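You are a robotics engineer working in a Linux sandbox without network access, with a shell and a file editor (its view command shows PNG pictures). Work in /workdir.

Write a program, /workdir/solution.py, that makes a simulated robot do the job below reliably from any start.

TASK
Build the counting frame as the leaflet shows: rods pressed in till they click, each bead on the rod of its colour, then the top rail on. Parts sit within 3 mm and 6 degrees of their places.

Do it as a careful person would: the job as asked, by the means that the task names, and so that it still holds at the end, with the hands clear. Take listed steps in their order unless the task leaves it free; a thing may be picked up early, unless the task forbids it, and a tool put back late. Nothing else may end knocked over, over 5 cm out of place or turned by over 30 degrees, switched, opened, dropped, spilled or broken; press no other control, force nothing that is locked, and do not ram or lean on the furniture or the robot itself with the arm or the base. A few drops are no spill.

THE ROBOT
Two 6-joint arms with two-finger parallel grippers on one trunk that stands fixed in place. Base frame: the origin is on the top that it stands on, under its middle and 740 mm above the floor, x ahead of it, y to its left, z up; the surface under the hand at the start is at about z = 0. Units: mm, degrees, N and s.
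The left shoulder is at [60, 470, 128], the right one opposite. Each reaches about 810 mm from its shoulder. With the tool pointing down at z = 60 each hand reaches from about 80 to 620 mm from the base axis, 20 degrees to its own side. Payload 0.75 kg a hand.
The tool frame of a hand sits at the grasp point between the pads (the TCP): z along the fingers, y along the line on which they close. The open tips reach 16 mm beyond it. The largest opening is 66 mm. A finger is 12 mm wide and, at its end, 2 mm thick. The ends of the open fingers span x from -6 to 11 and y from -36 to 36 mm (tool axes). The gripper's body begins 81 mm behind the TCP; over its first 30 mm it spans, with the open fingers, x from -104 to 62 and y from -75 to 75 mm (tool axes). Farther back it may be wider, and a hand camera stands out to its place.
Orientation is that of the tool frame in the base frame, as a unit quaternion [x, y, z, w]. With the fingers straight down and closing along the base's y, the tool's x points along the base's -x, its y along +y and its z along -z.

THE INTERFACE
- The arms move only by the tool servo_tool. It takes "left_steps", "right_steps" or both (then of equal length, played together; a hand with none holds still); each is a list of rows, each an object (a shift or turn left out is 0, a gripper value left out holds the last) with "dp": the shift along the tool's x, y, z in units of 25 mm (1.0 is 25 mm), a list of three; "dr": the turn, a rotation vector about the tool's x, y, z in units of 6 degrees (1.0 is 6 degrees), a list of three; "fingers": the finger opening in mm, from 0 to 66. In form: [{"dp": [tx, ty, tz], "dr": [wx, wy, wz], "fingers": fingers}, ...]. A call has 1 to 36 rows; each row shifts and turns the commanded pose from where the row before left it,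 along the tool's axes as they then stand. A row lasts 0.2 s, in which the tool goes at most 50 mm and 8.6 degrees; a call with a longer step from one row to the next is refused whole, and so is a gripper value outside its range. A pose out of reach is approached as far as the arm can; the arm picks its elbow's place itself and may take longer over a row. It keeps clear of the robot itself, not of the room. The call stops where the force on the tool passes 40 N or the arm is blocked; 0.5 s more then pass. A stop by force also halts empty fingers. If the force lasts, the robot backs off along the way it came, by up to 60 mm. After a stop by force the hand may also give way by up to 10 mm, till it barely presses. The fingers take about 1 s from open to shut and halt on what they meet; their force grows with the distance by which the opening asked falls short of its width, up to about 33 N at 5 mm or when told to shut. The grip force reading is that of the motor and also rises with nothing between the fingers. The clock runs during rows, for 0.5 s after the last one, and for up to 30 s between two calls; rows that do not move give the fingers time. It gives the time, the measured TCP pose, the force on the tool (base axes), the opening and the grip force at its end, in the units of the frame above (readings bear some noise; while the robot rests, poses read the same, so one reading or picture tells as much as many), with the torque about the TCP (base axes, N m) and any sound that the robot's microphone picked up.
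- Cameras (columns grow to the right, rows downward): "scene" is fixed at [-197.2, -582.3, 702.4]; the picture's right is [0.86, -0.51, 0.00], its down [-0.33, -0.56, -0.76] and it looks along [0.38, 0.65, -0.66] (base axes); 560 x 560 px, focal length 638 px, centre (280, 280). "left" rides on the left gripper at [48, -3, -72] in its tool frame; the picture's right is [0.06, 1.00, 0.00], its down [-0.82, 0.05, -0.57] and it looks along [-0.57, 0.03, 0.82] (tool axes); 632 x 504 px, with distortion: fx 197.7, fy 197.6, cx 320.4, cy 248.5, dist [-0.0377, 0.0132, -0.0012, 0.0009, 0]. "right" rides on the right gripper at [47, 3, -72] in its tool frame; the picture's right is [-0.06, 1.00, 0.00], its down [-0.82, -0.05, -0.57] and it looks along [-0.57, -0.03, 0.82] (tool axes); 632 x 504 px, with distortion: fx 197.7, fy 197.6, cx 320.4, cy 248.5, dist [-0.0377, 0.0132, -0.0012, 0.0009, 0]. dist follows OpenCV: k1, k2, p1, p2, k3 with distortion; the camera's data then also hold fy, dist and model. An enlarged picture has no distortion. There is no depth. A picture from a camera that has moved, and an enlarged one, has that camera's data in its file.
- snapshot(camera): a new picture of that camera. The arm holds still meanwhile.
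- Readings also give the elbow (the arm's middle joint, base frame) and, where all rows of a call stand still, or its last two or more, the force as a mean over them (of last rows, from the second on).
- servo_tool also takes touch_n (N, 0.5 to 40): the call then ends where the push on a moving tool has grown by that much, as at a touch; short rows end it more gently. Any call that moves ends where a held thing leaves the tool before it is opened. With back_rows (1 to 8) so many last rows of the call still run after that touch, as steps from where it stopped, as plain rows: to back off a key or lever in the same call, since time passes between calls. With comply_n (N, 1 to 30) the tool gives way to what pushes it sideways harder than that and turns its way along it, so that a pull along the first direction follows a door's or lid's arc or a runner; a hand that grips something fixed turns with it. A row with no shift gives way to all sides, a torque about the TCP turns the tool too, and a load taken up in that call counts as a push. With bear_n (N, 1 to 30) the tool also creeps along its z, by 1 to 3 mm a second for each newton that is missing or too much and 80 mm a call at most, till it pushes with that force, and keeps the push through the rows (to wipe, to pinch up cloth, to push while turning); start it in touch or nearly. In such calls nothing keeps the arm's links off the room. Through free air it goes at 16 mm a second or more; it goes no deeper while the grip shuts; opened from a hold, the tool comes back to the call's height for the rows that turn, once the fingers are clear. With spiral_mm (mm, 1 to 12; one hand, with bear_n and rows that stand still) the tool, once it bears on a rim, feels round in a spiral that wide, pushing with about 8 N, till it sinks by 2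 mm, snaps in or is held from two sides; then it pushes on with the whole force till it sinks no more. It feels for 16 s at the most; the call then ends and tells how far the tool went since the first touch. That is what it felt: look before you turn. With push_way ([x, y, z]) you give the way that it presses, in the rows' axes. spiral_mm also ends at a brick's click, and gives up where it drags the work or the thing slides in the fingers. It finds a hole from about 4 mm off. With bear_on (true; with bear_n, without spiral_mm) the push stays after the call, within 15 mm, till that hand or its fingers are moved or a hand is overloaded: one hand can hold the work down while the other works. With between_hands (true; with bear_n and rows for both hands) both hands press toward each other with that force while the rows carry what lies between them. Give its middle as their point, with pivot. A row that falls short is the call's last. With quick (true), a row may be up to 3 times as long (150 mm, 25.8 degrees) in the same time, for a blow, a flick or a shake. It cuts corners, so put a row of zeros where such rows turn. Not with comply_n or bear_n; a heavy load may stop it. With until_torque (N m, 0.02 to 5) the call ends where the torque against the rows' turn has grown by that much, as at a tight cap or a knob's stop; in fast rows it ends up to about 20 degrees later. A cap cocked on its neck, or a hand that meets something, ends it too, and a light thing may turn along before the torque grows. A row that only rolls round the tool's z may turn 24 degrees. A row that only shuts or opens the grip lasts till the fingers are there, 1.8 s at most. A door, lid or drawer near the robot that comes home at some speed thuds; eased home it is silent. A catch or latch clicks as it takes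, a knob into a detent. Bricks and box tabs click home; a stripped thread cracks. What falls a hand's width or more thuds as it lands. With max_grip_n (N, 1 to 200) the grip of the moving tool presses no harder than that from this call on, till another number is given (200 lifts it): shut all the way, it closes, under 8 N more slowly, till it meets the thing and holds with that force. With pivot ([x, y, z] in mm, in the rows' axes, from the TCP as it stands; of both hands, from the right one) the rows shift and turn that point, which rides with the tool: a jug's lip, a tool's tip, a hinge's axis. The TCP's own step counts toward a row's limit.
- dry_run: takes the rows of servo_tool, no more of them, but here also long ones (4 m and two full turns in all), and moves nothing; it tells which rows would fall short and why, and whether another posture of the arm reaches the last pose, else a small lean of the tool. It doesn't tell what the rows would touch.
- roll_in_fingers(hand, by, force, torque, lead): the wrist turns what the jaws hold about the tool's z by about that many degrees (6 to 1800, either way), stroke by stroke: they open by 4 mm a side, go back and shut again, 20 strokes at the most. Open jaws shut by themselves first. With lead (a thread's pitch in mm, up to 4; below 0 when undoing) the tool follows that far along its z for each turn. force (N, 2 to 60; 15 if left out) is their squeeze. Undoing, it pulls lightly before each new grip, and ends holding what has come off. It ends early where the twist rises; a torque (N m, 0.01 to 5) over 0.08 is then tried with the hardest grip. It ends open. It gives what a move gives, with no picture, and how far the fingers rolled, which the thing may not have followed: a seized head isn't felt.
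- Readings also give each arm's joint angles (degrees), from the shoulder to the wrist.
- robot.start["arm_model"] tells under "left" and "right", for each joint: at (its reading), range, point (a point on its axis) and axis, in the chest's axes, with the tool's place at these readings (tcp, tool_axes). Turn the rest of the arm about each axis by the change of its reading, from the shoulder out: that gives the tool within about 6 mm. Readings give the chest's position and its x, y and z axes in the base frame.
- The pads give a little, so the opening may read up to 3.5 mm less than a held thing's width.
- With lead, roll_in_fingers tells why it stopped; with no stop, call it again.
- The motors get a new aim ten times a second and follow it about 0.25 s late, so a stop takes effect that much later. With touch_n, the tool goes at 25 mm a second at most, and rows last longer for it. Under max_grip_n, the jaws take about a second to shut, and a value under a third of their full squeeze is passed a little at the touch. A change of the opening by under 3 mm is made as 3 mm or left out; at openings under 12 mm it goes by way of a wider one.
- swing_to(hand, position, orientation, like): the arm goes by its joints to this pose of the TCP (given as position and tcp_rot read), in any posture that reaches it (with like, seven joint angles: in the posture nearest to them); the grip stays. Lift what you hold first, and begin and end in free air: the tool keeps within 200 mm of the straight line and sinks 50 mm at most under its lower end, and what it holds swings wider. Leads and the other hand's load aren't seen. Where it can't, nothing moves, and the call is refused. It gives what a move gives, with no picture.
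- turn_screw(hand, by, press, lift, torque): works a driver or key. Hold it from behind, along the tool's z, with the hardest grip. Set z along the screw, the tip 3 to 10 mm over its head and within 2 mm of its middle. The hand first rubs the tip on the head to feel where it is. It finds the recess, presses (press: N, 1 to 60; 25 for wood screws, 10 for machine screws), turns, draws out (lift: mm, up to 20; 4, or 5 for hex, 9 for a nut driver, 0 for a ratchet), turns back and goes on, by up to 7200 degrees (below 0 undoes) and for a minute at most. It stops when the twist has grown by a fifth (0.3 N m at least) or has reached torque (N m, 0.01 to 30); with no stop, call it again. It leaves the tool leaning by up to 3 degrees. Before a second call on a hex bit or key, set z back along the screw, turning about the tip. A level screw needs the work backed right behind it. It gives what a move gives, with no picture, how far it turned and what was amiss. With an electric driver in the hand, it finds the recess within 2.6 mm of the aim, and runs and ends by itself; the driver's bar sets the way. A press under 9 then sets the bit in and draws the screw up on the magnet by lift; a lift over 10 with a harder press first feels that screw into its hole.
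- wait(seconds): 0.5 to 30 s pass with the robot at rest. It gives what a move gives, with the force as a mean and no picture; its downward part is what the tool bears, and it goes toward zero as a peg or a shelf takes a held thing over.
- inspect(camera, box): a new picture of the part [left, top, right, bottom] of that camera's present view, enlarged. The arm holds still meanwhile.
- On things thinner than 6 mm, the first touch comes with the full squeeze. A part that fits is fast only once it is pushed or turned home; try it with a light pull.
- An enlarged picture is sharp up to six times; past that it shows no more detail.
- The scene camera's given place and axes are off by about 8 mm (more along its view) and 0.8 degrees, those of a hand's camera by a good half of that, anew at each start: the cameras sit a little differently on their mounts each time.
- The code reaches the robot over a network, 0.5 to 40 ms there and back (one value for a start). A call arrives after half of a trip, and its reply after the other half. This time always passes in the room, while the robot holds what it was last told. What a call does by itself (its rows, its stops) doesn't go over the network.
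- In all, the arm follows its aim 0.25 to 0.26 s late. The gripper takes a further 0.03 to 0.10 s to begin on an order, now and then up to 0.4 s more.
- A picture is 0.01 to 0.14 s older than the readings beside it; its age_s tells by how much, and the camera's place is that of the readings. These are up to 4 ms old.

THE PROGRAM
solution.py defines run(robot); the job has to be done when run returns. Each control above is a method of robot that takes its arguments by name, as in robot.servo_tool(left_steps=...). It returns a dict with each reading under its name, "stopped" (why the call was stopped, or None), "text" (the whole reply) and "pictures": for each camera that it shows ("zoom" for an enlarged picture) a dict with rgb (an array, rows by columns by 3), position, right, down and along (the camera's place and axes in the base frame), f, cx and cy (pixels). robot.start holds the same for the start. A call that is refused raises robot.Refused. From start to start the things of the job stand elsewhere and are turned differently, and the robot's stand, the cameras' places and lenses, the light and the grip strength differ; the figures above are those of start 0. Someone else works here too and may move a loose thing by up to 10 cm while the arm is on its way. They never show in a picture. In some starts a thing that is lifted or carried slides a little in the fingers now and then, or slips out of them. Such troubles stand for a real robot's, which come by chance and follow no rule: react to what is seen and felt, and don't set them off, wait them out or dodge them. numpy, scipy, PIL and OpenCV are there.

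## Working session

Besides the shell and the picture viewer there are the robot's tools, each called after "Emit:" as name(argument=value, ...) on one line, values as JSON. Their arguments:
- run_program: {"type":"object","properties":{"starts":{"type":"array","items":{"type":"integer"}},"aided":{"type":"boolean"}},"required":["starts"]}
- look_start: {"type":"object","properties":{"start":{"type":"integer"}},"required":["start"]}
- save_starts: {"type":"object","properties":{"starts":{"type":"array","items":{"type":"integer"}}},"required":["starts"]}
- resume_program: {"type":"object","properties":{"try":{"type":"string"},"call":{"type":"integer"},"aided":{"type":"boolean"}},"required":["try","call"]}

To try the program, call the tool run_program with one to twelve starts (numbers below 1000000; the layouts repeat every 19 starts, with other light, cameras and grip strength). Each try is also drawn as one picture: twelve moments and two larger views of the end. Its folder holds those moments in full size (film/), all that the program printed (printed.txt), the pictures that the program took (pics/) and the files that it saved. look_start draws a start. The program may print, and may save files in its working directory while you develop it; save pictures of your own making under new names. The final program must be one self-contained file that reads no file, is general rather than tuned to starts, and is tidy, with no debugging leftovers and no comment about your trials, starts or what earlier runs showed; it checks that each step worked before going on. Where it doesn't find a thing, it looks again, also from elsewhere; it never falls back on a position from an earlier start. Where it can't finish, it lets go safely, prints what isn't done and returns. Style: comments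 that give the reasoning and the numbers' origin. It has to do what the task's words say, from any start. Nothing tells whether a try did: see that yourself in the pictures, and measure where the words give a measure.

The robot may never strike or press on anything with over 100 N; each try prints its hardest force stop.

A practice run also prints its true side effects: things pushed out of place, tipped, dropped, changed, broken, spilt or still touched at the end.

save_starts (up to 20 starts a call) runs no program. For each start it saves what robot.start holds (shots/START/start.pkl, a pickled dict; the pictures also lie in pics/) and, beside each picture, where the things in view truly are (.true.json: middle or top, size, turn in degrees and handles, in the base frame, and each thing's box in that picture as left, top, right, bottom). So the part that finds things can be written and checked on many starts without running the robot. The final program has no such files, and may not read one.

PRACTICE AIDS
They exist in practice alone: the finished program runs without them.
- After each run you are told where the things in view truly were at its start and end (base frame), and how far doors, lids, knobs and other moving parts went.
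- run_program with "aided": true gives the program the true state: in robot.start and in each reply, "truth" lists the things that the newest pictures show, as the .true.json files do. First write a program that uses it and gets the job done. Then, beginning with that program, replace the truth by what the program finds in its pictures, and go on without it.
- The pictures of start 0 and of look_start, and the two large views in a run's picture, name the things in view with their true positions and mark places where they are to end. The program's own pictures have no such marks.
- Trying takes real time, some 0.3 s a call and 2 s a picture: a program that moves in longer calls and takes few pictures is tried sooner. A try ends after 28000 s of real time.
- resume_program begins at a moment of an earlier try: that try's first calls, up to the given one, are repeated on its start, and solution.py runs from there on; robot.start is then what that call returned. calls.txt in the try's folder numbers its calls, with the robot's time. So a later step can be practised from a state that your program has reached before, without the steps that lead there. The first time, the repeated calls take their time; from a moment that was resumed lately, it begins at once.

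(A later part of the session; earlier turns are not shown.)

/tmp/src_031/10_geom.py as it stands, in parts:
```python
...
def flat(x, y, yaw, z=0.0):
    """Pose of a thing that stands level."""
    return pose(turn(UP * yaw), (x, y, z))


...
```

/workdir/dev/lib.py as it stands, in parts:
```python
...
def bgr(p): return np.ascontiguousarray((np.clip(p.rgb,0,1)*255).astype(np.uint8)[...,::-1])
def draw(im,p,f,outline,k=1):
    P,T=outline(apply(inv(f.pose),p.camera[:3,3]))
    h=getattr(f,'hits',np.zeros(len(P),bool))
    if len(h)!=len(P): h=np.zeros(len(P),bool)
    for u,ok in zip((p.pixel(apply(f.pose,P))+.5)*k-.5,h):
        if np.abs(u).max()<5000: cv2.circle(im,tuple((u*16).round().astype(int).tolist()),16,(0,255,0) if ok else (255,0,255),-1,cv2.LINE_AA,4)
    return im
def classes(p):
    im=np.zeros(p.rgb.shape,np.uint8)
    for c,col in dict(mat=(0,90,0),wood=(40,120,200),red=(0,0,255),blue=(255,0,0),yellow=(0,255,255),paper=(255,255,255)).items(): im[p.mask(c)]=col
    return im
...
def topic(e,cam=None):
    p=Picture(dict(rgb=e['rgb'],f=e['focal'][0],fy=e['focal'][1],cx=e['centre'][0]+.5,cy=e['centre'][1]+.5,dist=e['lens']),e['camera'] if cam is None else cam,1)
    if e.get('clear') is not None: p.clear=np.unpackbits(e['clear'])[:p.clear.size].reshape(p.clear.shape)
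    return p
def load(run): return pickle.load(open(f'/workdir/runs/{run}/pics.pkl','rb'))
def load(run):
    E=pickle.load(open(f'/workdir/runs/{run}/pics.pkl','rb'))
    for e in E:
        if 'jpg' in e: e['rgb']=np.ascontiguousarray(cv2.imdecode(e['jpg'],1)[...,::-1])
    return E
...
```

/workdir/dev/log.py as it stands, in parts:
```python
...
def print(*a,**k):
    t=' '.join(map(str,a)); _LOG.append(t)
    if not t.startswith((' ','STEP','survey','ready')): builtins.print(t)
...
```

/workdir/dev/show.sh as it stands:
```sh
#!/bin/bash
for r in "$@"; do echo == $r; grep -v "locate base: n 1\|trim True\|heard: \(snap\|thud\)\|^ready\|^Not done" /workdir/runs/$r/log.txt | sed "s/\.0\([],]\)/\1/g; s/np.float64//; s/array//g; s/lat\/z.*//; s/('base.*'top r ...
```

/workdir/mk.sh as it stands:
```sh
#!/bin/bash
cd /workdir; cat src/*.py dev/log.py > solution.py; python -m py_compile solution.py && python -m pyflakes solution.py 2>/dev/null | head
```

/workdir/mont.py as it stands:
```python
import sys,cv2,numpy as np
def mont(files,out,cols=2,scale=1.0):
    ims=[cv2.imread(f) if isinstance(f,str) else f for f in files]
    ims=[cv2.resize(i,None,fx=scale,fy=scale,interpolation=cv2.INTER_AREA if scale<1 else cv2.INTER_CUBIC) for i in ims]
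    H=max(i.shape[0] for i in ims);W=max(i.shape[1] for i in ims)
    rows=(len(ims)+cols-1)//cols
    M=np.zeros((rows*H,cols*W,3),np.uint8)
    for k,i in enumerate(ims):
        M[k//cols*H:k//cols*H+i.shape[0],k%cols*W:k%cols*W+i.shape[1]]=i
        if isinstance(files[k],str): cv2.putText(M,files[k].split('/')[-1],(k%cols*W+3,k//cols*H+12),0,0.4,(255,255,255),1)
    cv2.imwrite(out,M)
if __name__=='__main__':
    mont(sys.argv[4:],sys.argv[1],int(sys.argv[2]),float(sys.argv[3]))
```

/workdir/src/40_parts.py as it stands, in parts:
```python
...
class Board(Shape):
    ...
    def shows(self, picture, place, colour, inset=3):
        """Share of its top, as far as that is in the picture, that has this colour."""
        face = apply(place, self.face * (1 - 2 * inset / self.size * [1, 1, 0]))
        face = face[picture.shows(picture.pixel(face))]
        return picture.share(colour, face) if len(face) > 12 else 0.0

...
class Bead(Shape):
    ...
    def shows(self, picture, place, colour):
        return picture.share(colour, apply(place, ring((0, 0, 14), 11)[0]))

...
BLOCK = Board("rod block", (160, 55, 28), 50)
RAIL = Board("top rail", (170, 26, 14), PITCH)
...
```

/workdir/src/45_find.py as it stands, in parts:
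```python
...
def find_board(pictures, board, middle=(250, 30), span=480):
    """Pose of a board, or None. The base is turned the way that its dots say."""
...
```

```bash
cd /workdir; export PYTHONPATH=dev:$PYTHONPATH; W=220 dev/show.sh 032_start3 | grep -v "^STEP\|grip:\|lower\|locate" | tail -42; W=220 dev/show.sh 032_start5 | grep -A12 "DROP blue"
```

```text
== 032_start3
survey: [, ('rod', [257, 188, 7]), ('rod', [249, 237, 7]), ('rod', [242, 286, 7]), ]
  pick rod left lean 0 at [257.13 187.58   7.  ] [ 55.   2. 112.  -0.  64.  -4.]
  pick rod left lean 0 at [249.4  236.98   7.  ] [ 51.  -5. 121.  -0.  63.  -8.]
  pick rod left lean 0 at [241.68 286.38   7.  ] [ 45. -13. 130.  -1.  62.   2.]
  pick red bead right lean 0 at [ 242.09 -215.05    3.88] [ 55.   6. 125.  -2.  48.  -9.]
DROP red bead [ 243. -147.  165.]
Looking again: the red bead slipped out of the fingers.
survey: [, ]
  pick red bead right lean 0 at [ 161.09 -226.16    4.43] [ 68.  -1. 135.  -2.  46. -56.]
  pick red bead right lean 0 at [ 217.25 -343.85    3.96] [ 40. -12. 147.  -2.  44.   6.]
  pick red bead right lean 10 at [ 227.6  -135.37    1.65] [ 66.  11. 119.  -8.  40.  20.]
  pick blue bead right lean 0 at [ 127.13 -269.86    4.06] [ 72. -11. 145.  -2.  44.  -7.]
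DROP blue bead [ 171. -130.  196.]
Looking again: the blue bead slipped out of the fingers.
   seat blue bead at the blue dot False
   [94] askew bead [115. -19.  20.] [-0.3   0.26 -0.92] None
   [95] askew bead [115. -19.  20.] [-0.3   0.26 -0.92] None
   [96] askew bead [115. -19.  20.] [-0.3   0.26 -0.92] ((0.91), ([112.3, -18.4,  19.8]), ([-0.96, -0.29,  0.02]))
survey: [, ]
  pick blue bead right lean 0 at [ 290.98 -255.56    3.69] [ 44.   7. 124.  -2.  48.  39.]
Looking again: the blue bead at the blue dot is out of reach.
   seat blue bead at the blue dot False
   [119] askew bead [116. -21.  20.] [-0.23  0.16 -0.96] None
   [120] askew bead [116. -21.  20.] [-0.23  0.16 -0.96] None
   [121] askew bead [116. -21.  20.] [-0.23  0.16 -0.96] ((0.88), ([112.4, -18.1,  19.2]), ([-0.96, -0.29,  0.02]))
survey: [, ]
Looking again: the blue bead at the blue dot is out of reach.
   seat blue bead at the blue dot False
   [138] askew bead [115. -20.  20.] [ 0.05 -0.97 -0.23] None
   [139] askew bead [115. -20.  20.] [ 0.05 -0.97 -0.23] ((0.86), ([113.1, -18.1,  20.2]), ([-0.96, -0.29,  0.01]))
survey: [, ]
Looking again: the blue bead at the blue dot is out of reach.
   seat blue bead at the blue dot False
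   [156] askew bead [115. -20.  20.] [-0.05  0.97  0.24] None
   [157] askew bead [115. -20.  20.] [-0.05  0.97  0.24] ((0.83), ([113. , -18.1,  20.2]), ([-0.96, -0.29,  0.01]))
survey: [, ]
Looking again: the blue bead at the blue dot is out of reach.
   seat blue bead at the blue dot False
   [174] askew bead [113. -17.  15.] [ 0.07 -0.86 -0.5 ] ((0.84), ([113.7, -17.9,  19.7]), ([0.96, 0.28, 0.01]))
survey: [, ]
Looking again: the blue bead at the blue dot is out of reach.
DROP blue bead [ 201. -138.  184.]
Looking again: the blue bead slipped out of the fingers.
survey: [, ]
STEP blue bead at the blue dot t 441.7
  pick blue bead right lean 0 at [ 319.08 -222.4     4.03] [ 45.  10. 119.   0.  50.  28.]
   [77] locate blue bead: sup 1.00 d [0.6  0.03 0.88] [ 0.04  0.24 -0.  ]
   [79] grip: sup 0.74 d [ 0.2  -0.13  0.39] [ 0.51 -0.37  0.  ] tip [ 0.25 -0.07  0.39] w 31.9 g 22.6
   lower -2.0 click False F [ -3.8 -11.7  -1.8] 
STEP blue bead at the blue dot t 486.4
  pick blue bead left lean 10 at [ 197.12 -135.66    3.19] [77. 57. 37.  2. 78.  6.]
Looking again: the blue bead isn't where it was.
   seat blue bead at the blue dot False
   [100] askew bead [ 197. -140.   16.] [-0.86  0.19  0.47] ((0.99), ([ 197.2, -137.3,   20. ]), ([ 0.3 , -0.19,  0.93]))
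```

```bash
cd /workdir; ./mk.sh
```

```text
(no output)
```

Emit:
run_program(starts=[76,77,78,80,82,83,85,86,87,88,90,92])

```text
start 76: the program ran to its end; ended at 594 s after 643 calls; force stops 0; side effects: none; picture: runs/033_start76/film.png
truly, at the start (base frame, mm): counting frame base middle [137.0, 50.0, 14.0], turned 110.0 degrees; top rail middle [-34.0, 193.0, 7.0], turned 153.0 degrees; bead middle [190.0, -144.0, 12.0], turned -104.0 degrees; bead middle [173.0, -197.0, 12.0], turned -104.0 degrees; bead middle [161.0, -251.0, 12.0], turned -104.0 degrees; bead middle [242.0, -154.0, 12.0], turned -104.0 degrees; bead middle [235.0, -210.0, 12.0], turned -104.0 degrees; bead middle [215.0, -268.0, 12.0], turned -104.0 degrees; bead middle [304.0, -170.0, 12.0], turned -104.0 degrees; bead middle [289.0, -228.0, 12.0], turned -104.0 degrees; bead middle [273.0, -281.0, 12.0], turned -104.0 degrees; rod middle [286.0, 268.0, 69.0], turned -90.0 degrees; rod middle [286.0, 218.0, 69.0], turned -90.0 degrees; rod middle [287.0, 168.0, 69.0], turned -90.0 degrees; leaflet middle [470.0, 106.0, 133.0], turned -91.0 degrees; rod block middle [286.0, 218.0, 14.0], turned -90.0 degrees
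truly, at the end (base frame, mm): counting frame base middle [137.0, 52.0, 14.0], turned 109.0 degrees; top rail middle [137.0, 51.0, 123.0], turned 109.0 degrees; bead middle [117.0, 111.0, 81.0], turned -99.0 degrees; bead middle [157.0, -6.0, 51.0], turned -38.0 degrees; bead middle [137.0, 52.0, 36.0], turned -98.0 degrees; bead middle [157.0, -6.0, 36.0], turned -98.0 degrees; bead middle [117.0, 111.0, 51.0], turned -40.0 degrees; bead middle [117.0, 111.0, 36.0], turned -100.0 degrees; bead middle [137.0, 52.0, 51.0], turned -56.0 degrees; bead middle [117.0, 111.0, 66.0], turned -8.0 degrees; bead middle [157.0, -6.0, 66.0], turned -69.0 degrees; rod middle [117.0, 111.0, 70.0], turned -129.0 degrees; rod middle [137.0, 52.0, 70.0], turned -100.0 degrees; rod middle [158.0, -6.0, 70.0], turned -84.0 degrees; rod block middle [285.0, 220.0, 14.0], turned -90.0 degrees; bead tray middle [231.0, -211.0, 6.0], turned -104.0 degrees
The counting frame is built.

start 77: the program ran to its end; ended at 696 s after 736 calls; force stops 0; side effects: none; picture: runs/033_start77/film.png
truly, at the start (base frame, mm): counting frame base middle [257.0, 55.0, 14.0], turned 99.0 degrees; top rail middle [238.0, 320.0, 7.0], turned 40.0 degrees; bead middle [250.0, -138.0, 12.0], turned -94.0 degrees; bead middle [243.0, -193.0, 12.0], turned -94.0 degrees; bead middle [240.0, -249.0, 12.0], turned -94.0 degrees; bead middle [304.0, -139.0, 12.0], turned -94.0 degrees; bead middle [305.0, -195.0, 12.0], turned -94.0 degrees; bead middle [297.0, -256.0, 12.0], turned -94.0 degrees; bead middle [367.0, -143.0, 12.0], turned -94.0 degrees; bead middle [362.0, -204.0, 12.0], turned -94.0 degrees; bead middle [356.0, -259.0, 12.0], turned -94.0 degrees; rod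 middle [386.0, 223.0, 69.0], turned -103.0 degrees; rod middle [375.0, 175.0, 69.0], turned -103.0 degrees; rod middle [363.0, 126.0, 69.0], turned -103.0 degrees; rod block middle [375.0, 175.0, 14.0], turned -103.0 degrees; bead tray middle [302.0, -197.0, 6.0], turned -94.0 degrees
truly, at the end (base frame, mm): counting frame base middle [259.0, 55.0, 14.0], turned 99.0 degrees; top rail middle [259.0, 55.0, 123.0], turned -81.0 degrees; bead middle [250.0, 116.0, 36.0], turned -112.0 degrees; bead middle [268.0, -6.0, 51.0], turned -58.0 degrees; bead middle [259.0, 55.0, 51.0], turned -65.0 degrees; bead middle [268.0, -6.0, 36.0], turned -88.0 degrees; bead middle [248.0, 116.0, 66.0], turned 8.0 degrees; bead middle [249.0, 116.0, 51.0], turned 112.0 degrees; bead middle [258.0, 54.0, 36.0], turned -62.0 degrees; bead middle [249.0, 116.0, 81.0], turned -55.0 degrees; bead middle [268.0, -6.0, 66.0], turned -70.0 degrees; rod middle [249.0, 116.0, 70.0], turned -125.0 degrees; rod middle [259.0, 55.0, 70.0], turned -80.0 degrees; rod middle [269.0, -7.0, 70.0], turned -80.0 degrees; bead tray middle [302.0, -197.0, 6.0], turned -94.0 degrees; rod block middle [375.0, 175.0, 14.0], turned -103.0 degrees
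Looking again: the yellow bead isn't where it was.
The counting frame is built.

start 78: the program ran to its end; ended at 794 s after 831 calls; force stops 0; side effects: none; picture: runs/033_start78/film.png
truly, at the start (base frame, mm): counting frame base middle [410.0, 34.0, 14.0], turned 24.0 degrees; top rail middle [337.0, 326.0, 7.0], turned 137.0 degrees; bead middle [257.0, -207.0, 12.0], turned -61.0 degrees; bead middle [282.0, -258.0, 12.0], turned -61.0 degrees; bead middle [309.0, -306.0, 12.0], turned -61.0 degrees; bead middle [303.0, -179.0, 12.0], turned -61.0 degrees; bead middle [335.0, -226.0, 12.0], turned -61.0 degrees; bead middle [361.0, -282.0, 12.0], turned -61.0 degrees; bead middle [359.0, -149.0, 12.0], turned -61.0 degrees; bead middle [387.0, -202.0, 12.0], turned -61.0 degrees; bead middle [412.0, -252.0, 12.0], turned -61.0 degrees; rod middle [536.0, 359.0, 69.0], turned -94.0 degrees; rod middle [533.0, 309.0, 69.0], turned -94.0 degrees; rod middle [529.0, 259.0, 69.0], turned -94.0 degrees; bead tray middle [333.0, -229.0, 6.0], turned -61.0 degrees; rod block middle [533.0, 309.0, 14.0], turned -94.0 degrees
truly, at the end (base frame, mm): counting frame base middle [413.0, 36.0, 14.0], turned 22.0 degrees; top rail middle [413.0, 36.0, 123.0], turned 22.0 degrees; bead middle [470.0, 59.0, 81.0], turned -37.0 degrees; bead middle [356.0, 13.0, 36.0], turned -49.0 degrees; bead middle [413.0, 36.0, 36.0], turned 82.0 degrees; bead middle [356.0, 12.0, 51.0], turned -81.0 degrees; bead middle [471.0, 59.0, 51.0], turned -83.0 degrees; bead middle [470.0, 60.0, 66.0], turned -97.0 degrees; bead middle [413.0, 36.0, 51.0], turned -112.0 degrees; bead middle [471.0, 59.0, 36.0], turned -38.0 degrees; bead middle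 [356.0, 12.0, 66.0], turned -7.0 degrees; rod middle [413.0, 36.0, 70.0], turned -86.0 degrees; rod middle [470.0, 59.0, 70.0], turned -129.0 degrees; rod middle [356.0, 12.0, 70.0], turned -83.0 degrees; bead tray middle [334.0, -229.0, 6.0], turned -61.0 degrees; rod block middle [530.0, 310.0, 14.0], turned -94.0 degrees
Looking again: the red bead isn't where it was.
The counting frame is built.

start 80: the program ran to its end; ended at 590 s after 649 calls; force stops 0; side effects: none; picture: runs/033_start80/film.png
truly, at the start (base frame, mm): counting frame base middle [190.0, 25.0, 14.0], turned 109.0 degrees; top rail middle [120.0, 320.0, 7.0], turned -53.0 degrees; bead middle [136.0, -226.0, 12.0], turned -79.0 degrees; bead middle [144.0, -282.0, 12.0], turned -79.0 degrees; bead middle [156.0, -336.0, 12.0], turned -79.0 degrees; bead middle [188.0, -213.0, 12.0], turned -79.0 degrees; bead middle [205.0, -267.0, 12.0], turned -79.0 degrees; bead middle [212.0, -328.0, 12.0], turned -79.0 degrees; bead middle [250.0, -201.0, 12.0], turned -79.0 degrees; bead middle [262.0, -261.0, 12.0], turned -79.0 degrees; bead middle [270.0, -315.0, 12.0], turned -79.0 degrees; rod middle [310.0, 336.0, 69.0], turned -88.0 degrees; rod middle [312.0, 286.0, 69.0], turned -88.0 degrees; rod middle [314.0, 236.0, 69.0], turned -88.0 degrees; leaflet middle [501.0, 41.0, 133.0], turned -78.0 degrees; rod block middle [312.0, 286.0, 14.0], turned -88.0 degrees
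truly, at the end (base frame, mm): counting frame base middle [190.0, 29.0, 14.0], turned 109.0 degrees; top rail middle [191.0, 28.0, 123.0], turned -71.0 degrees; bead middle [171.0, 87.0, 81.0], turned -59.0 degrees; bead middle [211.0, -30.0, 51.0], turned -47.0 degrees; bead middle [191.0, 29.0, 51.0], turned -57.0 degrees; bead middle [211.0, -30.0, 36.0], turned -77.0 degrees; bead middle [170.0, 88.0, 51.0], turned -76.0 degrees; bead middle [171.0, 88.0, 66.0], turned 74.0 degrees; bead middle [191.0, 28.0, 36.0], turned -54.0 degrees; bead middle [170.0, 87.0, 36.0], turned -22.0 degrees; bead middle [211.0, -29.0, 66.0], turned -59.0 degrees; rod middle [170.0, 87.0, 70.0], turned -129.0 degrees; rod middle [190.0, 29.0, 70.0], turned -84.0 degrees; rod middle [210.0, -30.0, 70.0], turned -84.0 degrees; rod block middle [311.0, 288.0, 14.0], turned -88.0 degrees; bead tray middle [202.0, -270.0, 6.0], turned -79.0 degrees
The counting frame is built.

start 82: the program ran to its end; ended at 583 s after 636 calls; force stops 0; side effects: none; picture: runs/033_start82/film.png
truly, at the start (base frame, mm): counting frame base middle [251.0, 26.0, 14.0], turned 22.0 degrees; top rail middle [71.0, 305.0, 7.0], turned -144.0 degrees; bead middle [212.0, -119.0, 12.0], turned -97.0 degrees; bead middle [202.0, -175.0, 12.0], turned -97.0 degrees; bead middle [196.0, -230.0, 12.0], turned -97.0 degrees; bead middle [265.0, -123.0, 12.0], turned -97.0 degrees; bead middle [264.0, -179.0, 12.0], turned -97.0 degrees; bead middle [252.0, -240.0, 12.0], turned -97.0 degrees; bead middle [328.0, -131.0, 12.0], turned -97.0 degrees; bead middle [320.0, -191.0, 12.0], turned -97.0 degrees; bead middle [312.0, -245.0, 12.0], turned -97.0 degrees; rod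 middle [294.0, 376.0, 69.0], turned -86.0 degrees; rod middle [298.0, 326.0, 69.0], turned -86.0 degrees; rod middle [302.0, 276.0, 69.0], turned -86.0 degrees; leaflet middle [501.0, -7.0, 133.0], turned -89.0 degrees; bead tray middle [261.0, -181.0, 6.0], turned -97.0 degrees
truly, at the end (base frame, mm): counting frame base middle [253.0, 29.0, 14.0], turned 23.0 degrees; top rail middle [253.0, 28.0, 123.0], turned -156.0 degrees; bead middle [309.0, 54.0, 81.0], turned -56.0 degrees; bead middle [195.0, 4.0, 51.0], turned -57.0 degrees; bead middle [253.0, 29.0, 36.0], turned -108.0 degrees; bead middle [196.0, 5.0, 36.0], turned -105.0 degrees; bead middle [309.0, 54.0, 51.0], turned -115.0 degrees; bead middle [309.0, 54.0, 66.0], turned 35.0 degrees; bead middle [253.0, 29.0, 51.0], turned -44.0 degrees; bead middle [309.0, 54.0, 36.0], turned -54.0 degrees; bead middle [196.0, 4.0, 66.0], turned -55.0 degrees; rod middle [309.0, 54.0, 70.0], turned -123.0 degrees; rod middle [253.0, 29.0, 70.0], turned -95.0 degrees; rod middle [196.0, 4.0, 70.0], turned -109.0 degrees; rod block middle [297.0, 327.0, 14.0], turned -85.0 degrees; bead tray middle [261.0, -181.0, 6.0], turned -97.0 degrees
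The counting frame is built.

start 83: the program ran to its end; ended at 630 s after 665 calls; force stops 0; side effects: none; picture: runs/033_start83/film.png
truly, at the start (base frame, mm): counting frame base middle [161.0, 103.0, 14.0], turned 64.0 degrees; top rail middle [181.0, 345.0, 7.0], turned 51.0 degrees; bead middle [136.0, -168.0, 12.0], turned -56.0 degrees; bead middle [164.0, -216.0, 12.0], turned -56.0 degrees; bead middle [196.0, -262.0, 12.0], turned -56.0 degrees; bead middle [179.0, -136.0, 12.0], turned -56.0 degrees; bead middle [214.0, -179.0, 12.0], turned -56.0 degrees; bead middle [245.0, -233.0, 12.0], turned -56.0 degrees; bead middle [231.0, -101.0, 12.0], turned -56.0 degrees; bead middle [265.0, -151.0, 12.0], turned -56.0 degrees; bead middle [294.0, -198.0, 12.0], turned -56.0 degrees; rod middle [332.0, 268.0, 69.0], turned -97.0 degrees; rod middle [325.0, 218.0, 69.0], turned -97.0 degrees; rod middle [319.0, 168.0, 69.0], turned -97.0 degrees; leaflet middle [528.0, 69.0, 133.0], turned -89.0 degrees; rod block middle [325.0, 218.0, 14.0], turned -97.0 degrees
truly, at the end (base frame, mm): counting frame base middle [162.0, 103.0, 14.0], turned 63.0 degrees; top rail middle [162.0, 103.0, 123.0], turned 63.0 degrees; bead middle [190.0, 158.0, 36.0], turned -68.0 degrees; bead middle [135.0, 48.0, 51.0], turned -39.0 degrees; bead middle [163.0, 103.0, 51.0], turned -22.0 degrees; bead middle [134.0, 48.0, 36.0], turned -67.0 degrees; bead middle [190.0, 158.0, 51.0], turned -90.0 degrees; bead middle [191.0, 158.0, 81.0], turned 67.0 degrees; bead middle [163.0, 103.0, 36.0], turned -40.0 degrees; bead middle [191.0, 159.0, 66.0], turned -21.0 degrees; bead middle [134.0, 48.0, 66.0], turned 36.0 degrees; rod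 middle [191.0, 158.0, 70.0], turned -154.0 degrees; rod middle [162.0, 103.0, 70.0], turned -109.0 degrees; rod middle [134.0, 48.0, 70.0], turned -110.0 degrees; rod block middle [323.0, 220.0, 14.0], turned -97.0 degrees; bead tray middle [214.0, -183.0, 6.0], turned -56.0 degrees
The counting frame is built.

start 85: the program ran to its end; ended at 718 s after 742 calls; force stops 0; side effects: none; picture: runs/033_start85/film.png
truly, at the start (base frame, mm): counting frame base middle [271.0, 66.0, 14.0], turned 169.0 degrees; top rail middle [170.0, -74.0, 7.0], turned -17.0 degrees; bead middle [190.0, -203.0, 12.0], turned -116.0 degrees; bead middle [162.0, -252.0, 12.0], turned -116.0 degrees; bead middle [138.0, -302.0, 12.0], turned -116.0 degrees; bead middle [239.0, -225.0, 12.0], turned -116.0 degrees; bead middle [219.0, -277.0, 12.0], turned -116.0 degrees; bead middle [188.0, -331.0, 12.0], turned -116.0 degrees; bead middle [296.0, -253.0, 12.0], turned -116.0 degrees; bead middle [268.0, -307.0, 12.0], turned -116.0 degrees; bead middle [242.0, -355.0, 12.0], turned -116.0 degrees; rod middle [211.0, 346.0, 69.0], turned -70.0 degrees; rod middle [229.0, 299.0, 69.0], turned -70.0 degrees; rod middle [246.0, 252.0, 69.0], turned -70.0 degrees; leaflet middle [556.0, 33.0, 133.0], turned -91.0 degrees; bead tray middle [215.0, -278.0, 6.0], turned -116.0 degrees
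truly, at the end (base frame, mm): counting frame base middle [274.0, 71.0, 14.0], turned 170.0 degrees; top rail middle [274.0, 70.0, 123.0], turned -10.0 degrees; bead middle [212.0, 81.0, 81.0], turned -108.0 degrees; bead middle [335.0, 60.0, 66.0], turned 4.0 degrees; bead middle [273.0, 71.0, 36.0], turned 125.0 degrees; bead middle [334.0, 60.0, 51.0], turned -67.0 degrees; bead middle [213.0, 81.0, 51.0], turned -128.0 degrees; bead middle [213.0, 81.0, 66.0], turned -84.0 degrees; bead middle [273.0, 71.0, 51.0], turned -55.0 degrees; bead middle [213.0, 82.0, 36.0], turned -56.0 degrees; bead middle [335.0, 60.0, 36.0], turned -34.0 degrees; rod middle [213.0, 81.0, 70.0], turned -80.0 degrees; rod middle [274.0, 71.0, 70.0], turned -66.0 degrees; rod middle [335.0, 60.0, 70.0], turned -80.0 degrees; rod block middle [226.0, 302.0, 14.0], turned -70.0 degrees; bead tray middle [215.0, -278.0, 6.0], turned -116.0 degrees
Looking again: the yellow bead isn't where it was.
Looking again: the yellow bead isn't where it was.
The counting frame is built.

start 86: the program ran to its end; ended at 641 s after 734 calls; force stops 0; side effects: none; picture: runs/033_start86/film.png
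truly, at the start (base frame, mm): counting frame base middle [211.0, 94.0, 14.0], turned -140.0 degrees; top rail middle [142.0, 355.0, 7.0], turned -170.0 degrees; bead middle [221.0, -111.0, 12.0], turned -105.0 degrees; bead middle [203.0, -165.0, 12.0], turned -105.0 degrees; bead middle [189.0, -218.0, 12.0], turned -105.0 degrees; bead middle [273.0, -123.0, 12.0], turned -105.0 degrees; bead middle [264.0, -178.0, 12.0], turned -105.0 degrees; bead middle [243.0, -236.0, 12.0], turned -105.0 degrees; bead middle [334.0, -139.0, 12.0], turned -105.0 degrees; bead middle [318.0, -198.0, 12.0], turned -105.0 degrees; bead middle [301.0, -250.0, 12.0], turned -105.0 degrees; rod middle [314.0, 416.0, 69.0], turned -82.0 degrees; rod middle [322.0, 367.0, 69.0], turned -82.0 degrees; rod middle [329.0, 317.0, 69.0], turned -82.0 degrees; leaflet middle [531.0, 95.0, 133.0], turned -102.0 degrees; bead tray middle [260.0, -180.0, 6.0], turned -105.0 degrees
truly, at the end (base frame, mm): counting frame base middle [215.0, 94.0, 14.0], turned -141.0 degrees; top rail middle [215.0, 93.0, 123.0], turned 39.0 degrees; bead middle [166.0, 55.0, 81.0], turned -127.0 degrees; bead middle [263.0, 132.0, 51.0], turned -113.0 degrees; bead middle [214.0, 94.0, 51.0], turned -94.0 degrees; bead middle [263.0, 132.0, 36.0], turned -83.0 degrees; bead middle [166.0, 56.0, 51.0], turned -65.0 degrees; bead middle [167.0, 56.0, 36.0], turned -113.0 degrees; bead middle [214.0, 94.0, 36.0], turned -64.0 degrees; bead middle [166.0, 55.0, 66.0], turned -7.0 degrees; bead middle [264.0, 132.0, 66.0], turned 7.0 degrees; rod middle [166.0, 55.0, 70.0], turned -135.0 degrees; rod middle [215.0, 94.0, 70.0], turned -89.0 degrees; rod middle [263.0, 133.0, 70.0], turned -88.0 degrees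; rod block middle [319.0, 368.0, 14.0], turned -82.0 degrees; bead tray middle [260.0, -180.0, 6.0], turned -105.0 degrees
The counting frame is built.

start 87: the program ran to its end; ended at 714 s after 728 calls; force stops 0; side effects: none; picture: runs/033_start87/film.png
truly, at the start (base frame, mm): counting frame base middle [215.0, 94.0, 14.0], turned 19.0 degrees; top rail middle [99.0, 301.0, 7.0], turned 117.0 degrees; bead middle [30.0, -171.0, 12.0], turned -59.0 degrees; bead middle [57.0, -221.0, 12.0], turned -59.0 degrees; bead middle [86.0, -268.0, 12.0], turned -59.0 degrees; bead middle [74.0, -141.0, 12.0], turned -59.0 degrees; bead middle [108.0, -186.0, 12.0], turned -59.0 degrees; bead middle [136.0, -241.0, 12.0], turned -59.0 degrees; bead middle [129.0, -108.0, 12.0], turned -59.0 degrees; bead middle [160.0, -161.0, 12.0], turned -59.0 degrees; bead middle [186.0, -209.0, 12.0], turned -59.0 degrees; rod middle [268.0, 348.0, 69.0], turned -108.0 degrees; rod middle [253.0, 301.0, 69.0], turned -108.0 degrees; rod middle [238.0, 253.0, 69.0], turned -108.0 degrees; leaflet middle [454.0, 28.0, 133.0], turned -94.0 degrees; bead tray middle [107.0, -190.0, 6.0], turned -59.0 degrees
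truly, at the end (base frame, mm): counting frame base middle [216.0, 99.0, 14.0], turned 19.0 degrees; top rail middle [217.0, 99.0, 123.0], turned -162.0 degrees; bead middle [275.0, 119.0, 36.0], turned -40.0 degrees; bead middle [158.0, 80.0, 66.0], turned -10.0 degrees; bead middle [216.0, 100.0, 51.0], turned -177.0 degrees; bead middle [158.0, 80.0, 36.0], turned 6.0 degrees; bead middle [275.0, 119.0, 51.0], turned -86.0 degrees; bead middle [275.0, 119.0, 66.0], turned 123.0 degrees; bead middle [216.0, 100.0, 36.0], turned 32.0 degrees; bead middle [276.0, 119.0, 81.0], turned 5.0 degrees; bead middle [158.0, 80.0, 51.0], turned -70.0 degrees; rod middle [275.0, 119.0, 70.0], turned -150.0 degrees; rod middle [216.0, 99.0, 70.0], turned -89.0 degrees; rod middle [157.0, 80.0, 70.0], turned -87.0 degrees; rod block middle [251.0, 302.0, 14.0], turned -108.0 degrees; bead tray middle [107.0, -190.0, 6.0], turned -59.0 degrees
The counting frame is built.

start 88: the program ran to its end; ended at 678 s after 735 calls; force stops 0; side effects: none; picture: runs/033_start88/film.png
truly, at the start (base frame, mm): counting frame base middle [224.0, 177.0, 14.0], turned 55.0 degrees; top rail middle [452.0, 58.0, 7.0], turned -87.0 degrees; bead middle [194.0, -58.0, 12.0], turned -101.0 degrees; bead middle [180.0, -113.0, 12.0], turned -101.0 degrees; bead middle [170.0, -167.0, 12.0], turned -101.0 degrees; bead middle [247.0, -66.0, 12.0], turned -101.0 degrees; bead middle [242.0, -122.0, 12.0], turned -101.0 degrees; bead middle [226.0, -182.0, 12.0], turned -101.0 degrees; bead middle [310.0, -79.0, 12.0], turned -101.0 degrees; bead middle [297.0, -138.0, 12.0], turned -101.0 degrees; bead middle [284.0, -192.0, 12.0], turned -101.0 degrees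; rod middle [403.0, 308.0, 69.0], turned -85.0 degrees; rod middle [407.0, 258.0, 69.0], turned -85.0 degrees; rod middle [411.0, 209.0, 69.0], turned -85.0 degrees; bead tray middle [239.0, -124.0, 6.0], turned -101.0 degrees; rod block middle [407.0, 258.0, 14.0], turned -85.0 degrees
truly, at the end (base frame, mm): counting frame base middle [230.0, 174.0, 14.0], turned 51.0 degrees; top rail middle [230.0, 174.0, 123.0], turned 51.0 degrees; bead middle [191.0, 126.0, 51.0], turned -67.0 degrees; bead middle [190.0, 125.0, 36.0], turned -123.0 degrees; bead middle [229.0, 174.0, 36.0], turned -120.0 degrees; bead middle [269.0, 222.0, 81.0], turned -126.0 degrees; bead middle [191.0, 126.0, 66.0], turned -79.0 degrees; rod middle [269.0, 222.0, 70.0], turned -95.0 degrees; rod middle [230.0, 174.0, 70.0], turned -66.0 degrees; rod middle [191.0, 126.0, 70.0], turned -100.0 degrees; rod block middle [404.0, 261.0, 14.0], turned -85.0 degrees
The counting frame is built.

start 90: the program ran to its end; ended at 733 s after 778 calls; force stops 0; side effects: none; picture: runs/033_start90/film.png
truly, at the start (base frame, mm): counting frame base middle [227.0, 32.0, 14.0], turned -82.0 degrees; top rail middle [252.0, 242.0, 7.0], turned 34.0 degrees; bead middle [115.0, -234.0, 12.0], turned -95.0 degrees; bead middle [107.0, -289.0, 12.0], turned -95.0 degrees; bead middle [103.0, -345.0, 12.0], turned -95.0 degrees; bead middle [168.0, -236.0, 12.0], turned -95.0 degrees; bead middle [169.0, -292.0, 12.0], turned -95.0 degrees; bead middle [159.0, -353.0, 12.0], turned -95.0 degrees; bead middle [232.0, -242.0, 12.0], turned -95.0 degrees; bead middle [225.0, -302.0, 12.0], turned -95.0 degrees; bead middle [219.0, -357.0, 12.0], turned -95.0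 degrees; rod middle [380.0, 206.0, 69.0], turned -91.0 degrees; rod middle [379.0, 156.0, 69.0], turned -91.0 degrees; rod middle [378.0, 106.0, 69.0], turned -91.0 degrees; leaflet middle [514.0, -164.0, 133.0], turned -90.0 degrees; bead tray middle [166.0, -295.0, 6.0], turned -95.0 degrees
truly, at the end (base frame, mm): counting frame base middle [225.0, 40.0, 14.0], turned -83.0 degrees; top rail middle [225.0, 39.0, 123.0], turned -83.0 degrees; bead middle [232.0, -21.0, 66.0], turned -129.0 degrees; bead middle [218.0, 101.0, 51.0], turned 175.0 degrees; bead middle [225.0, 39.0, 51.0], turned 141.0 degrees; bead middle [218.0, 101.0, 36.0], turned -101.0 degrees; bead middle [233.0, -21.0, 36.0], turned -62.0 degrees; bead middle [233.0, -22.0, 81.0], turned 63.0 degrees; bead middle [225.0, 39.0, 36.0], turned -69.0 degrees; bead middle [233.0, -21.0, 51.0], turned -32.0 degrees; bead middle [218.0, 101.0, 66.0], turned -178.0 degrees; rod middle [225.0, 40.0, 70.0], turned -129.0 degrees; rod middle [218.0, 101.0, 70.0], turned -80.0 degrees; rod middle [233.0, -22.0, 70.0], turned -128.0 degrees; bead tray middle [169.0, -299.0, 6.0], turned -93.0 degrees; rod block middle [379.0, 157.0, 14.0], turned -91.0 degrees
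Looking again: the rod block isn't where it was.
Looking again: the top rail isn't where it was.
The counting frame is built.

start 92: the program ran to its end; ended at 863 s after 923 calls; force stops 0; side effects: none; picture: runs/033_start92/film.png
truly, at the start (base frame, mm): counting frame base middle [199.0, 250.0, 14.0], turned -82.0 degrees; top rail middle [325.0, -46.0, 7.0], turned 90.0 degrees; bead middle [46.0, -177.0, 12.0], turned -77.0 degrees; bead middle [56.0, -232.0, 12.0], turned -77.0 degrees; bead middle [69.0, -286.0, 12.0], turned -77.0 degrees; bead middle [97.0, -162.0, 12.0], turned -77.0 degrees; bead middle [116.0, -215.0, 12.0], turned -77.0 degrees; bead middle [125.0, -276.0, 12.0], turned -77.0 degrees; bead middle [159.0, -148.0, 12.0], turned -77.0 degrees; bead middle [172.0, -207.0, 12.0], turned -77.0 degrees; bead middle [183.0, -261.0, 12.0], turned -77.0 degrees; rod middle [330.0, 291.0, 69.0], turned -96.0 degrees; rod middle [324.0, 241.0, 69.0], turned -96.0 degrees; rod middle [319.0, 192.0, 69.0], turned -96.0 degrees; rod block middle [324.0, 241.0, 14.0], turned -96.0 degrees; leaflet middle [489.0, -31.0, 133.0], turned -93.0 degrees
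truly, at the end (base frame, mm): counting frame base middle [205.0, 243.0, 14.0], turned -81.0 degrees; top rail middle [205.0, 242.0, 123.0], turned 99.0 degrees; bead middle [215.0, 181.0, 51.0], turned 83.0 degrees; bead middle [196.0, 304.0, 51.0], turned -22.0 degrees; bead middle [205.0, 243.0, 51.0], turned -68.0 degrees; bead middle [196.0, 304.0, 36.0], turned -23.0 degrees; bead middle [214.0, 181.0, 36.0], turned 97.0 degrees; bead middle [214.0, 181.0, 66.0], turned -84.0 degrees; bead middle [204.0, 243.0, 36.0], turned -114.0 degrees; bead middle [214.0, 182.0, 81.0], turned -8.0 degrees; bead middle [196.0, 304.0, 66.0], turned -38.0 degrees; rod middle [214.0, 181.0, 70.0], turned -132.0 degrees; rod middle [205.0, 243.0, 70.0], turned -73.0 degrees; rod middle [196.0, 304.0, 70.0], turned -73.0 degrees; rod block middle [323.0, 242.0, 14.0], turned -96.0 degrees; bead tray middle [113.0, -219.0, 6.0], turned -77.0 degrees
The counting frame is built.
```

```bash
cd /workdir; ls runs/033_start88; for r in 77 78 85 90; do echo == $r; grep -B3 -A3 "^Looking" runs/033_start$r/log.txt | sed "s/\.0\([],]\)/\1/g" | cut -c1-420; done; grep -c "" runs/033_*/log.txt >/dev/null; grep -H "refused\|stopped\|grip: NONE\|trim False\|n [2-9] d" runs/033_*/log.txt | cut -c1-200 | head -50
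```

```text
calls.txt
film
film.png
log.txt
moves.pkl
pics
pics.pkl
printed.txt
solution.py
== 77
   [92] locate base: n 1 d [-1.39 -0.44  0.  ] -0.28
STEP yellow bead at the yellow dot t 567.3
  pick yellow bead right lean 20 at [ 362.38 -208.57    2.3 ] [ 49.  14. 117. -26.  40.  64.]
Looking again: the yellow bead isn't where it was.
survey: [('base', [263, 50, 0]), ('rod block', [380, 169, 0]), ('top rail', [245, 316, 0]), ('yellow bead', [294, -164, 3])]
STEP yellow bead at the yellow dot t 603.5
  pick yellow bead right lean 20 at [ 294.41 -164.24    3.14] [ 55.   8. 125.  -8.  29.  12.]
== 78
   [42] locate rod: sup 0.98 d [-0.02  0.15  0.43] [ 0.09  0.18 -0.  ]
STEP red bead at the red dot t 247.7
  pick red bead right lean 10 at [ 293.94 -250.37    3.55] [ 45.  -2. 136.  -3.  35.  21.]
Looking again: the red bead isn't where it was.
survey: [('base', [417, 44, 0]), ('rod block', [530, 324, 0]), ('top rail', [336, 335, 0]), ('red bead', [312, -171, 4]), ('red bead', [323, -254, 4]), ('red bead', [423, -240, 3]), ('blue bead', [368, -139, 3]), ('blue bead', [321, -298, 3]), ('yellow bead', [372, -272, 2]), ('yellow bead', [398, -192, 3]), ('yellow bead', [346, -216, 3]), ('yellow bead', [266, -200, 3])]
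STEP red bead at the red dot t 285.0
  pick red bead right lean 10 at [ 323.   -253.88    3.74] [ 39.   1. 132.   4.  35.  -6.]
== 85
   [82] locate base: n 1 d [0.01 0.16 0.  ] 0.05
STEP yellow bead at the yellow dot t 496.2
  pick yellow bead right lean 10 at [ 189.61 -333.98    2.82] [ 51.  -8. 144.  -7.  56. 156.]
Looking again: the yellow bead isn't where it was.
survey: [('base', [280, 66, 0]), ('rod block', [234, 298, 0]), ('top rail', [175, -77, 0]), ('yellow bead', [193, -207, 2]), ('yellow bead', [236, -315, 3]), ('yellow bead', [228, 91, 30])]
STEP yellow bead at the yellow dot t 532.1
  pick yellow bead right lean 30 at [227.77  91.09  29.67] [ 77.  33.  81. -14.  39.  21.]
Looking again: the yellow bead isn't where it was.
survey: [('base', [280, 67, 0]), ('rod block', [234, 298, 0]), ('top rail', [175, -77, 0]), ('yellow bead', [193, -206, 2]), ('yellow bead', [236, -315, 3])]
STEP yellow bead at the yellow dot t 582.9
  pick yellow bead right lean 10 at [ 236.38 -315.16    2.56] [ 41. -12. 148.  -0.  36.  -9.]
== 90
   [84] locate base: n 1 d [0.06 0.   0.  ] 0.06
STEP yellow bead at the yellow dot t 510.1
  pick yellow bead right lean 10 at [ 124.38 -237.04    4.25] [ 74. -10. 146.   8.  36. -55.]
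Looking again: the rod block isn't where it was.
survey: [('base', [234, 38, 0]), ('rod block', [388, 156, 0]), ('top rail', [261, 242, 0]), ('yellow bead', [174, -359, 4]), ('yellow bead', [126, -244, 4])]
STEP yellow bead at the yellow dot t 541.0
  pick yellow bead right lean 10 at [ 125.82 -244.      4.36] [ 72.  -9. 145.  10.  39. -73.]
Looking again: the top rail isn't where it was.
survey: [('base', [234, 37, 0]), ('rod block', [388, 156, 0]), ('top rail', [261, 241, 0]), ('yellow bead', [174, -359, 4]), ('yellow bead', [127, -244, 4])]
STEP yellow bead at the yellow dot t 590.1
  pick yellow bead right lean 10 at [ 126.74 -243.71    3.97] [ 75. -12. 148.   5.  34. -37.]
runs/033_start86/log.txt:   !! refused ['do', 'fetch'] [ 28. -13. 145.  17.  75.  29.]
runs/033_start86/log.txt:   !! refused ['do', 'fetch'] [ 28. -13. 145.  17.  75.  29.]
runs/033_start86/log.txt:   !! refused ['do', 'fetch'] [ 28. -13. 145.  17.  75.  29.]
runs/033_start86/log.txt:   !! refused ['do', 'fetch'] [ 28. -13. 145.  17.  75.  29.]
runs/033_start86/log.txt:   !! refused ['do', 'fetch'] [ 28. -13. 145.  17.  75.  29.]
runs/033_start86/log.txt:   !! refused ['do', 'fetch'] [ 28. -13. 145.  17.  75.  29.]
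runs/033_start86/log.txt:   !! refused ['do', 'fetch'] [ 28. -13. 145.  17.  75.  29.]
runs/033_start86/log.txt:   !! refused ['do', 'fetch'] [ 28. -13. 145.  17.  75.  29.]
runs/033_start86/log.txt:   !! refused ['do', 'fetch'] [ 28. -13. 145.  17.  75.  29.]
runs/033_start86/log.txt:   !! refused ['do', 'fetch'] [ 28. -13. 145.  17.  75.  29.]
runs/033_start86/log.txt:   !! refused ['do', 'fetch'] [ 28. -13. 145.  17.  75.  29.]
runs/033_start86/log.txt:   !! refused ['do', 'fetch'] [ 28. -13. 145.  17.  75.  29.]
runs/033_start86/log.txt:   !! refused ['do', 'fetch'] [ 23.  -5. 142.  19.  80.  23.]
runs/033_start86/log.txt:   !! refused ['do', 'fetch'] [ 23.  -5. 142.  19.  80.  23.]
runs/033_start86/log.txt:   !! refused ['do', 'fetch'] [ 23.  -5. 142.  19.  80.  23.]
runs/033_start86/log.txt:   !! refused ['do', 'fetch'] [ 23.  -5. 142.  19.  80.  23.]
runs/033_start86/log.txt:   !! refused ['do', 'fetch'] [ 23.  -5. 142.  19.  80.  23.]
runs/033_start86/log.txt:   !! refused ['do', 'fetch'] [ 23.  -5. 142.  19.  80.  23.]
runs/033_start86/log.txt:   !! refused ['do', 'fetch'] [ 23.  -5. 142.  19.  80.  23.]
runs/033_start86/log.txt:   !! refused ['do', 'fetch'] [ 23.  -5. 142.  19.  80.  23.]
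runs/033_start86/log.txt:   !! refused ['do', 'fetch'] [ 23.  -5. 142.  19.  80.  23.]
runs/033_start86/log.txt:   !! refused ['do', 'fetch'] [ 23.  -5. 142.  19.  80.  23.]
runs/033_start86/log.txt:   !! refused ['do', 'fetch'] [ 23.  -5. 142.  19.  80.  23.]
runs/033_start86/log.txt:   !! refused ['do', 'fetch'] [ 23.  -5. 142.  19.  80.  23.]
runs/033_start86/log.txt:   !! refused ['do', 'fetch'] [ 23.  -5. 142.  19.  80.  23.]
runs/033_start86/log.txt:   !! refused ['do', 'fetch'] [ 23.  -5. 142.  19.  80.  23.]
runs/033_start86/log.txt:   !! refused ['do', 'fetch'] [  23.   -5.  142.   19.   80. -157.]
runs/033_start86/log.txt:   !! refused ['do', 'fetch'] [  23.   -5.  142.   19.   80. -157.]
runs/033_start86/log.txt:   !! refused ['do', 'fetch'] [  23.   -5.  142.   19.   80. -157.]
runs/033_start86/log.txt:   !! refused ['do', 'fetch'] [  23.   -5.  142.   19.   80. -157.]
runs/033_start86/log.txt:   !! refused ['do', 'fetch'] [  23.   -5.  142.   19.   80. -157.]
runs/033_start86/log.txt:   !! refused ['do', 'fetch'] [  23.   -5.  142.   19.   80. -157.]
runs/033_start86/log.txt:   !! refused ['do', 'fetch'] [  23.   -5.  142.   19.   80. -157.]
runs/033_start86/log.txt:   !! refused ['do', 'fetch'] [  23.   -5.  142.   19.   80. -157.]
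runs/033_start86/log.txt:   !! refused ['do', 'fetch'] [  23.   -5.  142.   19.   80. -157.]
runs/033_start86/log.txt:   !! refused ['do', 'fetch'] [  23.   -5.  142.   19.   80. -157.]
runs/033_start86/log.txt:   !! refused ['do', 'fetch'] [  23.   -5.  142.   19.   80. -157.]
runs/033_start86/log.txt:   !! refused ['do', 'fetch'] [  23.   -5.  142.   19.   80. -157.]
runs/033_start86/log.txt:   !! refused ['do', 'fetch'] [  23.   -5.  142.   19.   80. -157.]
runs/033_start86/log.txt:   !! refused ['do', 'fetch'] [  23.   -5.  142.   19.   80. -157.]
```

View /workdir/runs/033_start88/film.png

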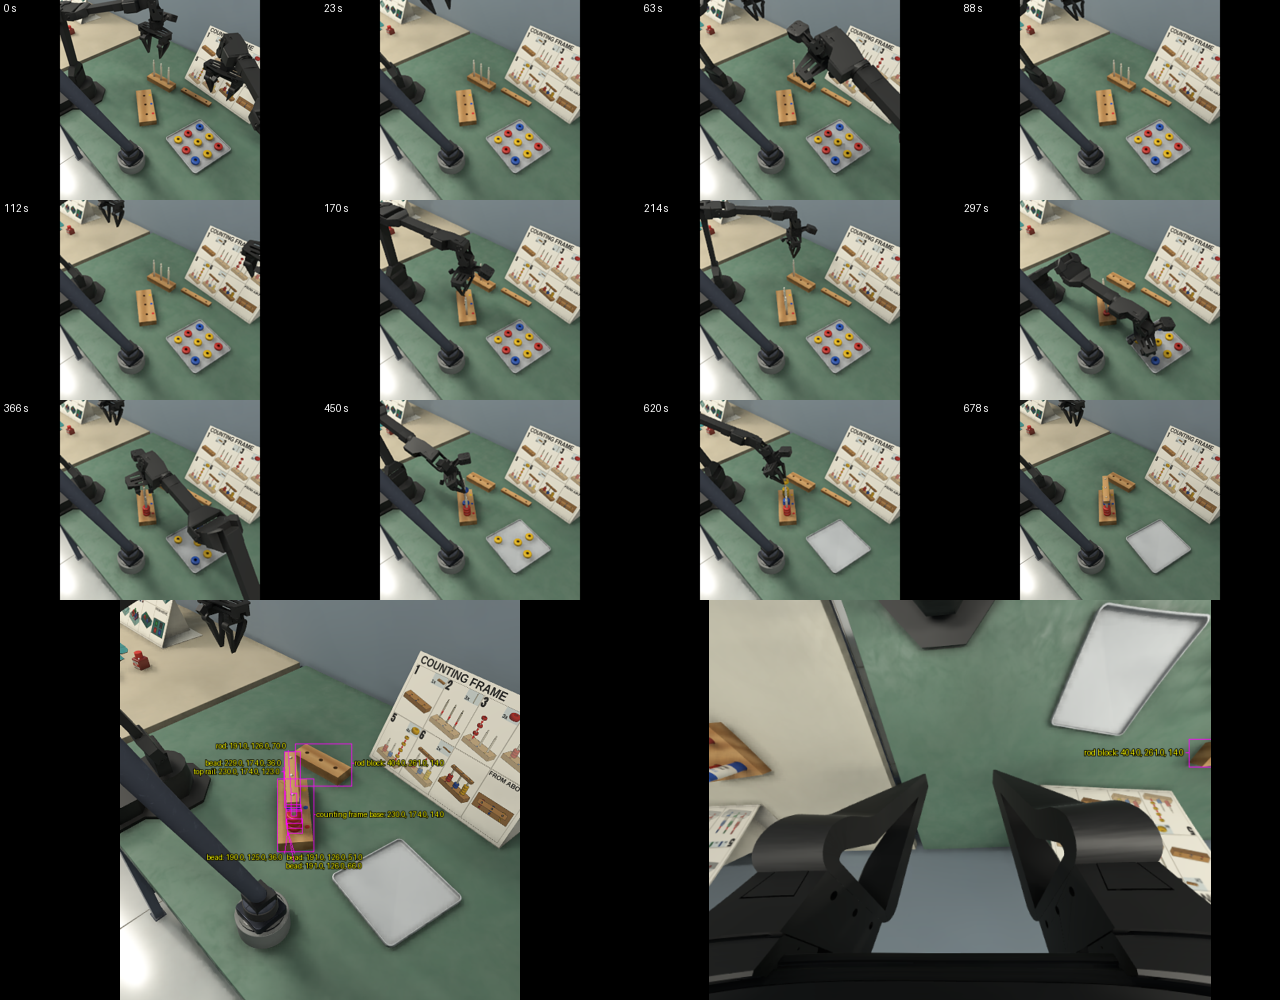

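```bash
cd /workdir; export PYTHONPATH=dev:$PYTHONPATH; grep -n "pick\|^Look\|stopped\|^survey" runs/033_start90/log.txt | sed "s/\.0\([],]\)/\1/g" | cut -c1-430; cat > dev/t45.py <<'E'
from lib import *
P=load('033_start90')
ims=[]
blk=flat(388,156,-91); 
ps=[topic(e) for e in P[18:24]]
blk=find_board(ps,BLOCK); rail=find_board(ps,RAIL)
for i,e in enumerate(P):
    if i<24: continue
    p=topic(e)
    for sh,pl in((BLOCK,blk),(RAIL,rail)):
        s=sh.shows(p,pl,'mat',12)
        if s>0.1:
            print(i,e['tag'],sh.name,s)
            class F: pose=pl
            ims+=[draw(bgr(p),p,F,sh.outline),draw(classes(p),p,F,sh.outline)]
mont(ims[:8],'/workdir/v/a.png',2,1.2)
E
python dev/t45.py
```

```text
2:survey: [('base', [236, 31, 0]), ('rod block', [388, 156, 0]), ('top rail', [261, 241, 0]), ('rod', [387, 106, 7]), ('rod', [388, 156, 7]), ('rod', [389, 206, 7]), ('red bead', [179, -237, 4]), ('red bead', [229, -358, 4]), ('red bead', [116, -293, 4]), ('blue bead', [242, -243, 4]), ('blue bead', [113, -345, 3]), ('yellow bead', [236, -303, 4]), ('yellow bead', [170, -354, 4]), ('yellow bead', [179, -293, 2]), ('yellow bead
4:  pick rod left lean 0 at [388.16 155.57   7.  ] [ 44.  22.  84.   0.  76. -35.]
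16:  pick rod left lean 0 at [388.88 205.57   7.  ] [39. 16. 94.  0. 73.  5.]
28:  pick rod left lean 0 at [387.44 105.58   7.  ] [48. 29. 73.  0. 81. 14.]
40:  pick red bead right lean 30 at [ 178.69 -236.81    3.75] [  48.  -10.  153.   49.   29. -101.]
49:  pick red bead right lean 30 at [ 116.11 -293.32    4.03] [  53.   -3.  145.   23.   59. -145.]
58:  pick red bead right lean 30 at [ 229.13 -357.71    3.78] [  26.    5.  134.    9.   67. -162.]
67:  pick blue bead right lean 0 at [ 242.2  -242.5     3.59] [ 56.   1. 132.  -4.  44.  11.]
76:  pick blue bead right lean 30 at [ 112.93 -345.48    3.19] [  63.   -2.  144.    5.   65. -168.]
89:  pick yellow bead right lean 0 at [ 178.7  -293.25    2.04] [ 63. -11. 147.  -4.  42.  33.]
98:  pick yellow bead right lean 0 at [ 235.84 -303.36    3.58] [ 49.  -7. 142.  -4.  43.  49.]
107:  pick yellow bead right lean 10 at [ 124.38 -237.04    4.25] [ 74. -10. 146.   8.  36. -55.]
108:Looking again: the rod block isn't where it was.
109:survey: [('base', [234, 38, 0]), ('rod block', [388, 156, 0]), ('top rail', [261, 242, 0]), ('yellow bead', [174, -359, 4]), ('yellow bead', [126, -244, 4])]
111:  pick yellow bead right lean 10 at [ 125.82 -244.      4.36] [ 72.  -9. 145.  10.  39. -73.]
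112:Looking again: the top rail isn't where it was.
113:survey: [('base', [234, 37, 0]), ('rod block', [388, 156, 0]), ('top rail', [261, 241, 0]), ('yellow bead', [174, -359, 4]), ('yellow bead', [127, -244, 4])]
115:  pick yellow bead right lean 10 at [ 126.74 -243.71    3.97] [ 75. -12. 148.   5.  34. -37.]
124:  pick yellow bead right lean 30 at [ 174.26 -358.6     4.27] [ 68.  -1. 142. -16.  65. 165.]
133:  pick top rail left lean 0 at [261.   241.34   0.  ] [ 48.   5. 128.   1.  50.  79.]
86 take rod block 0.18799912929534912
93 take top rail 0.303985595703125
```

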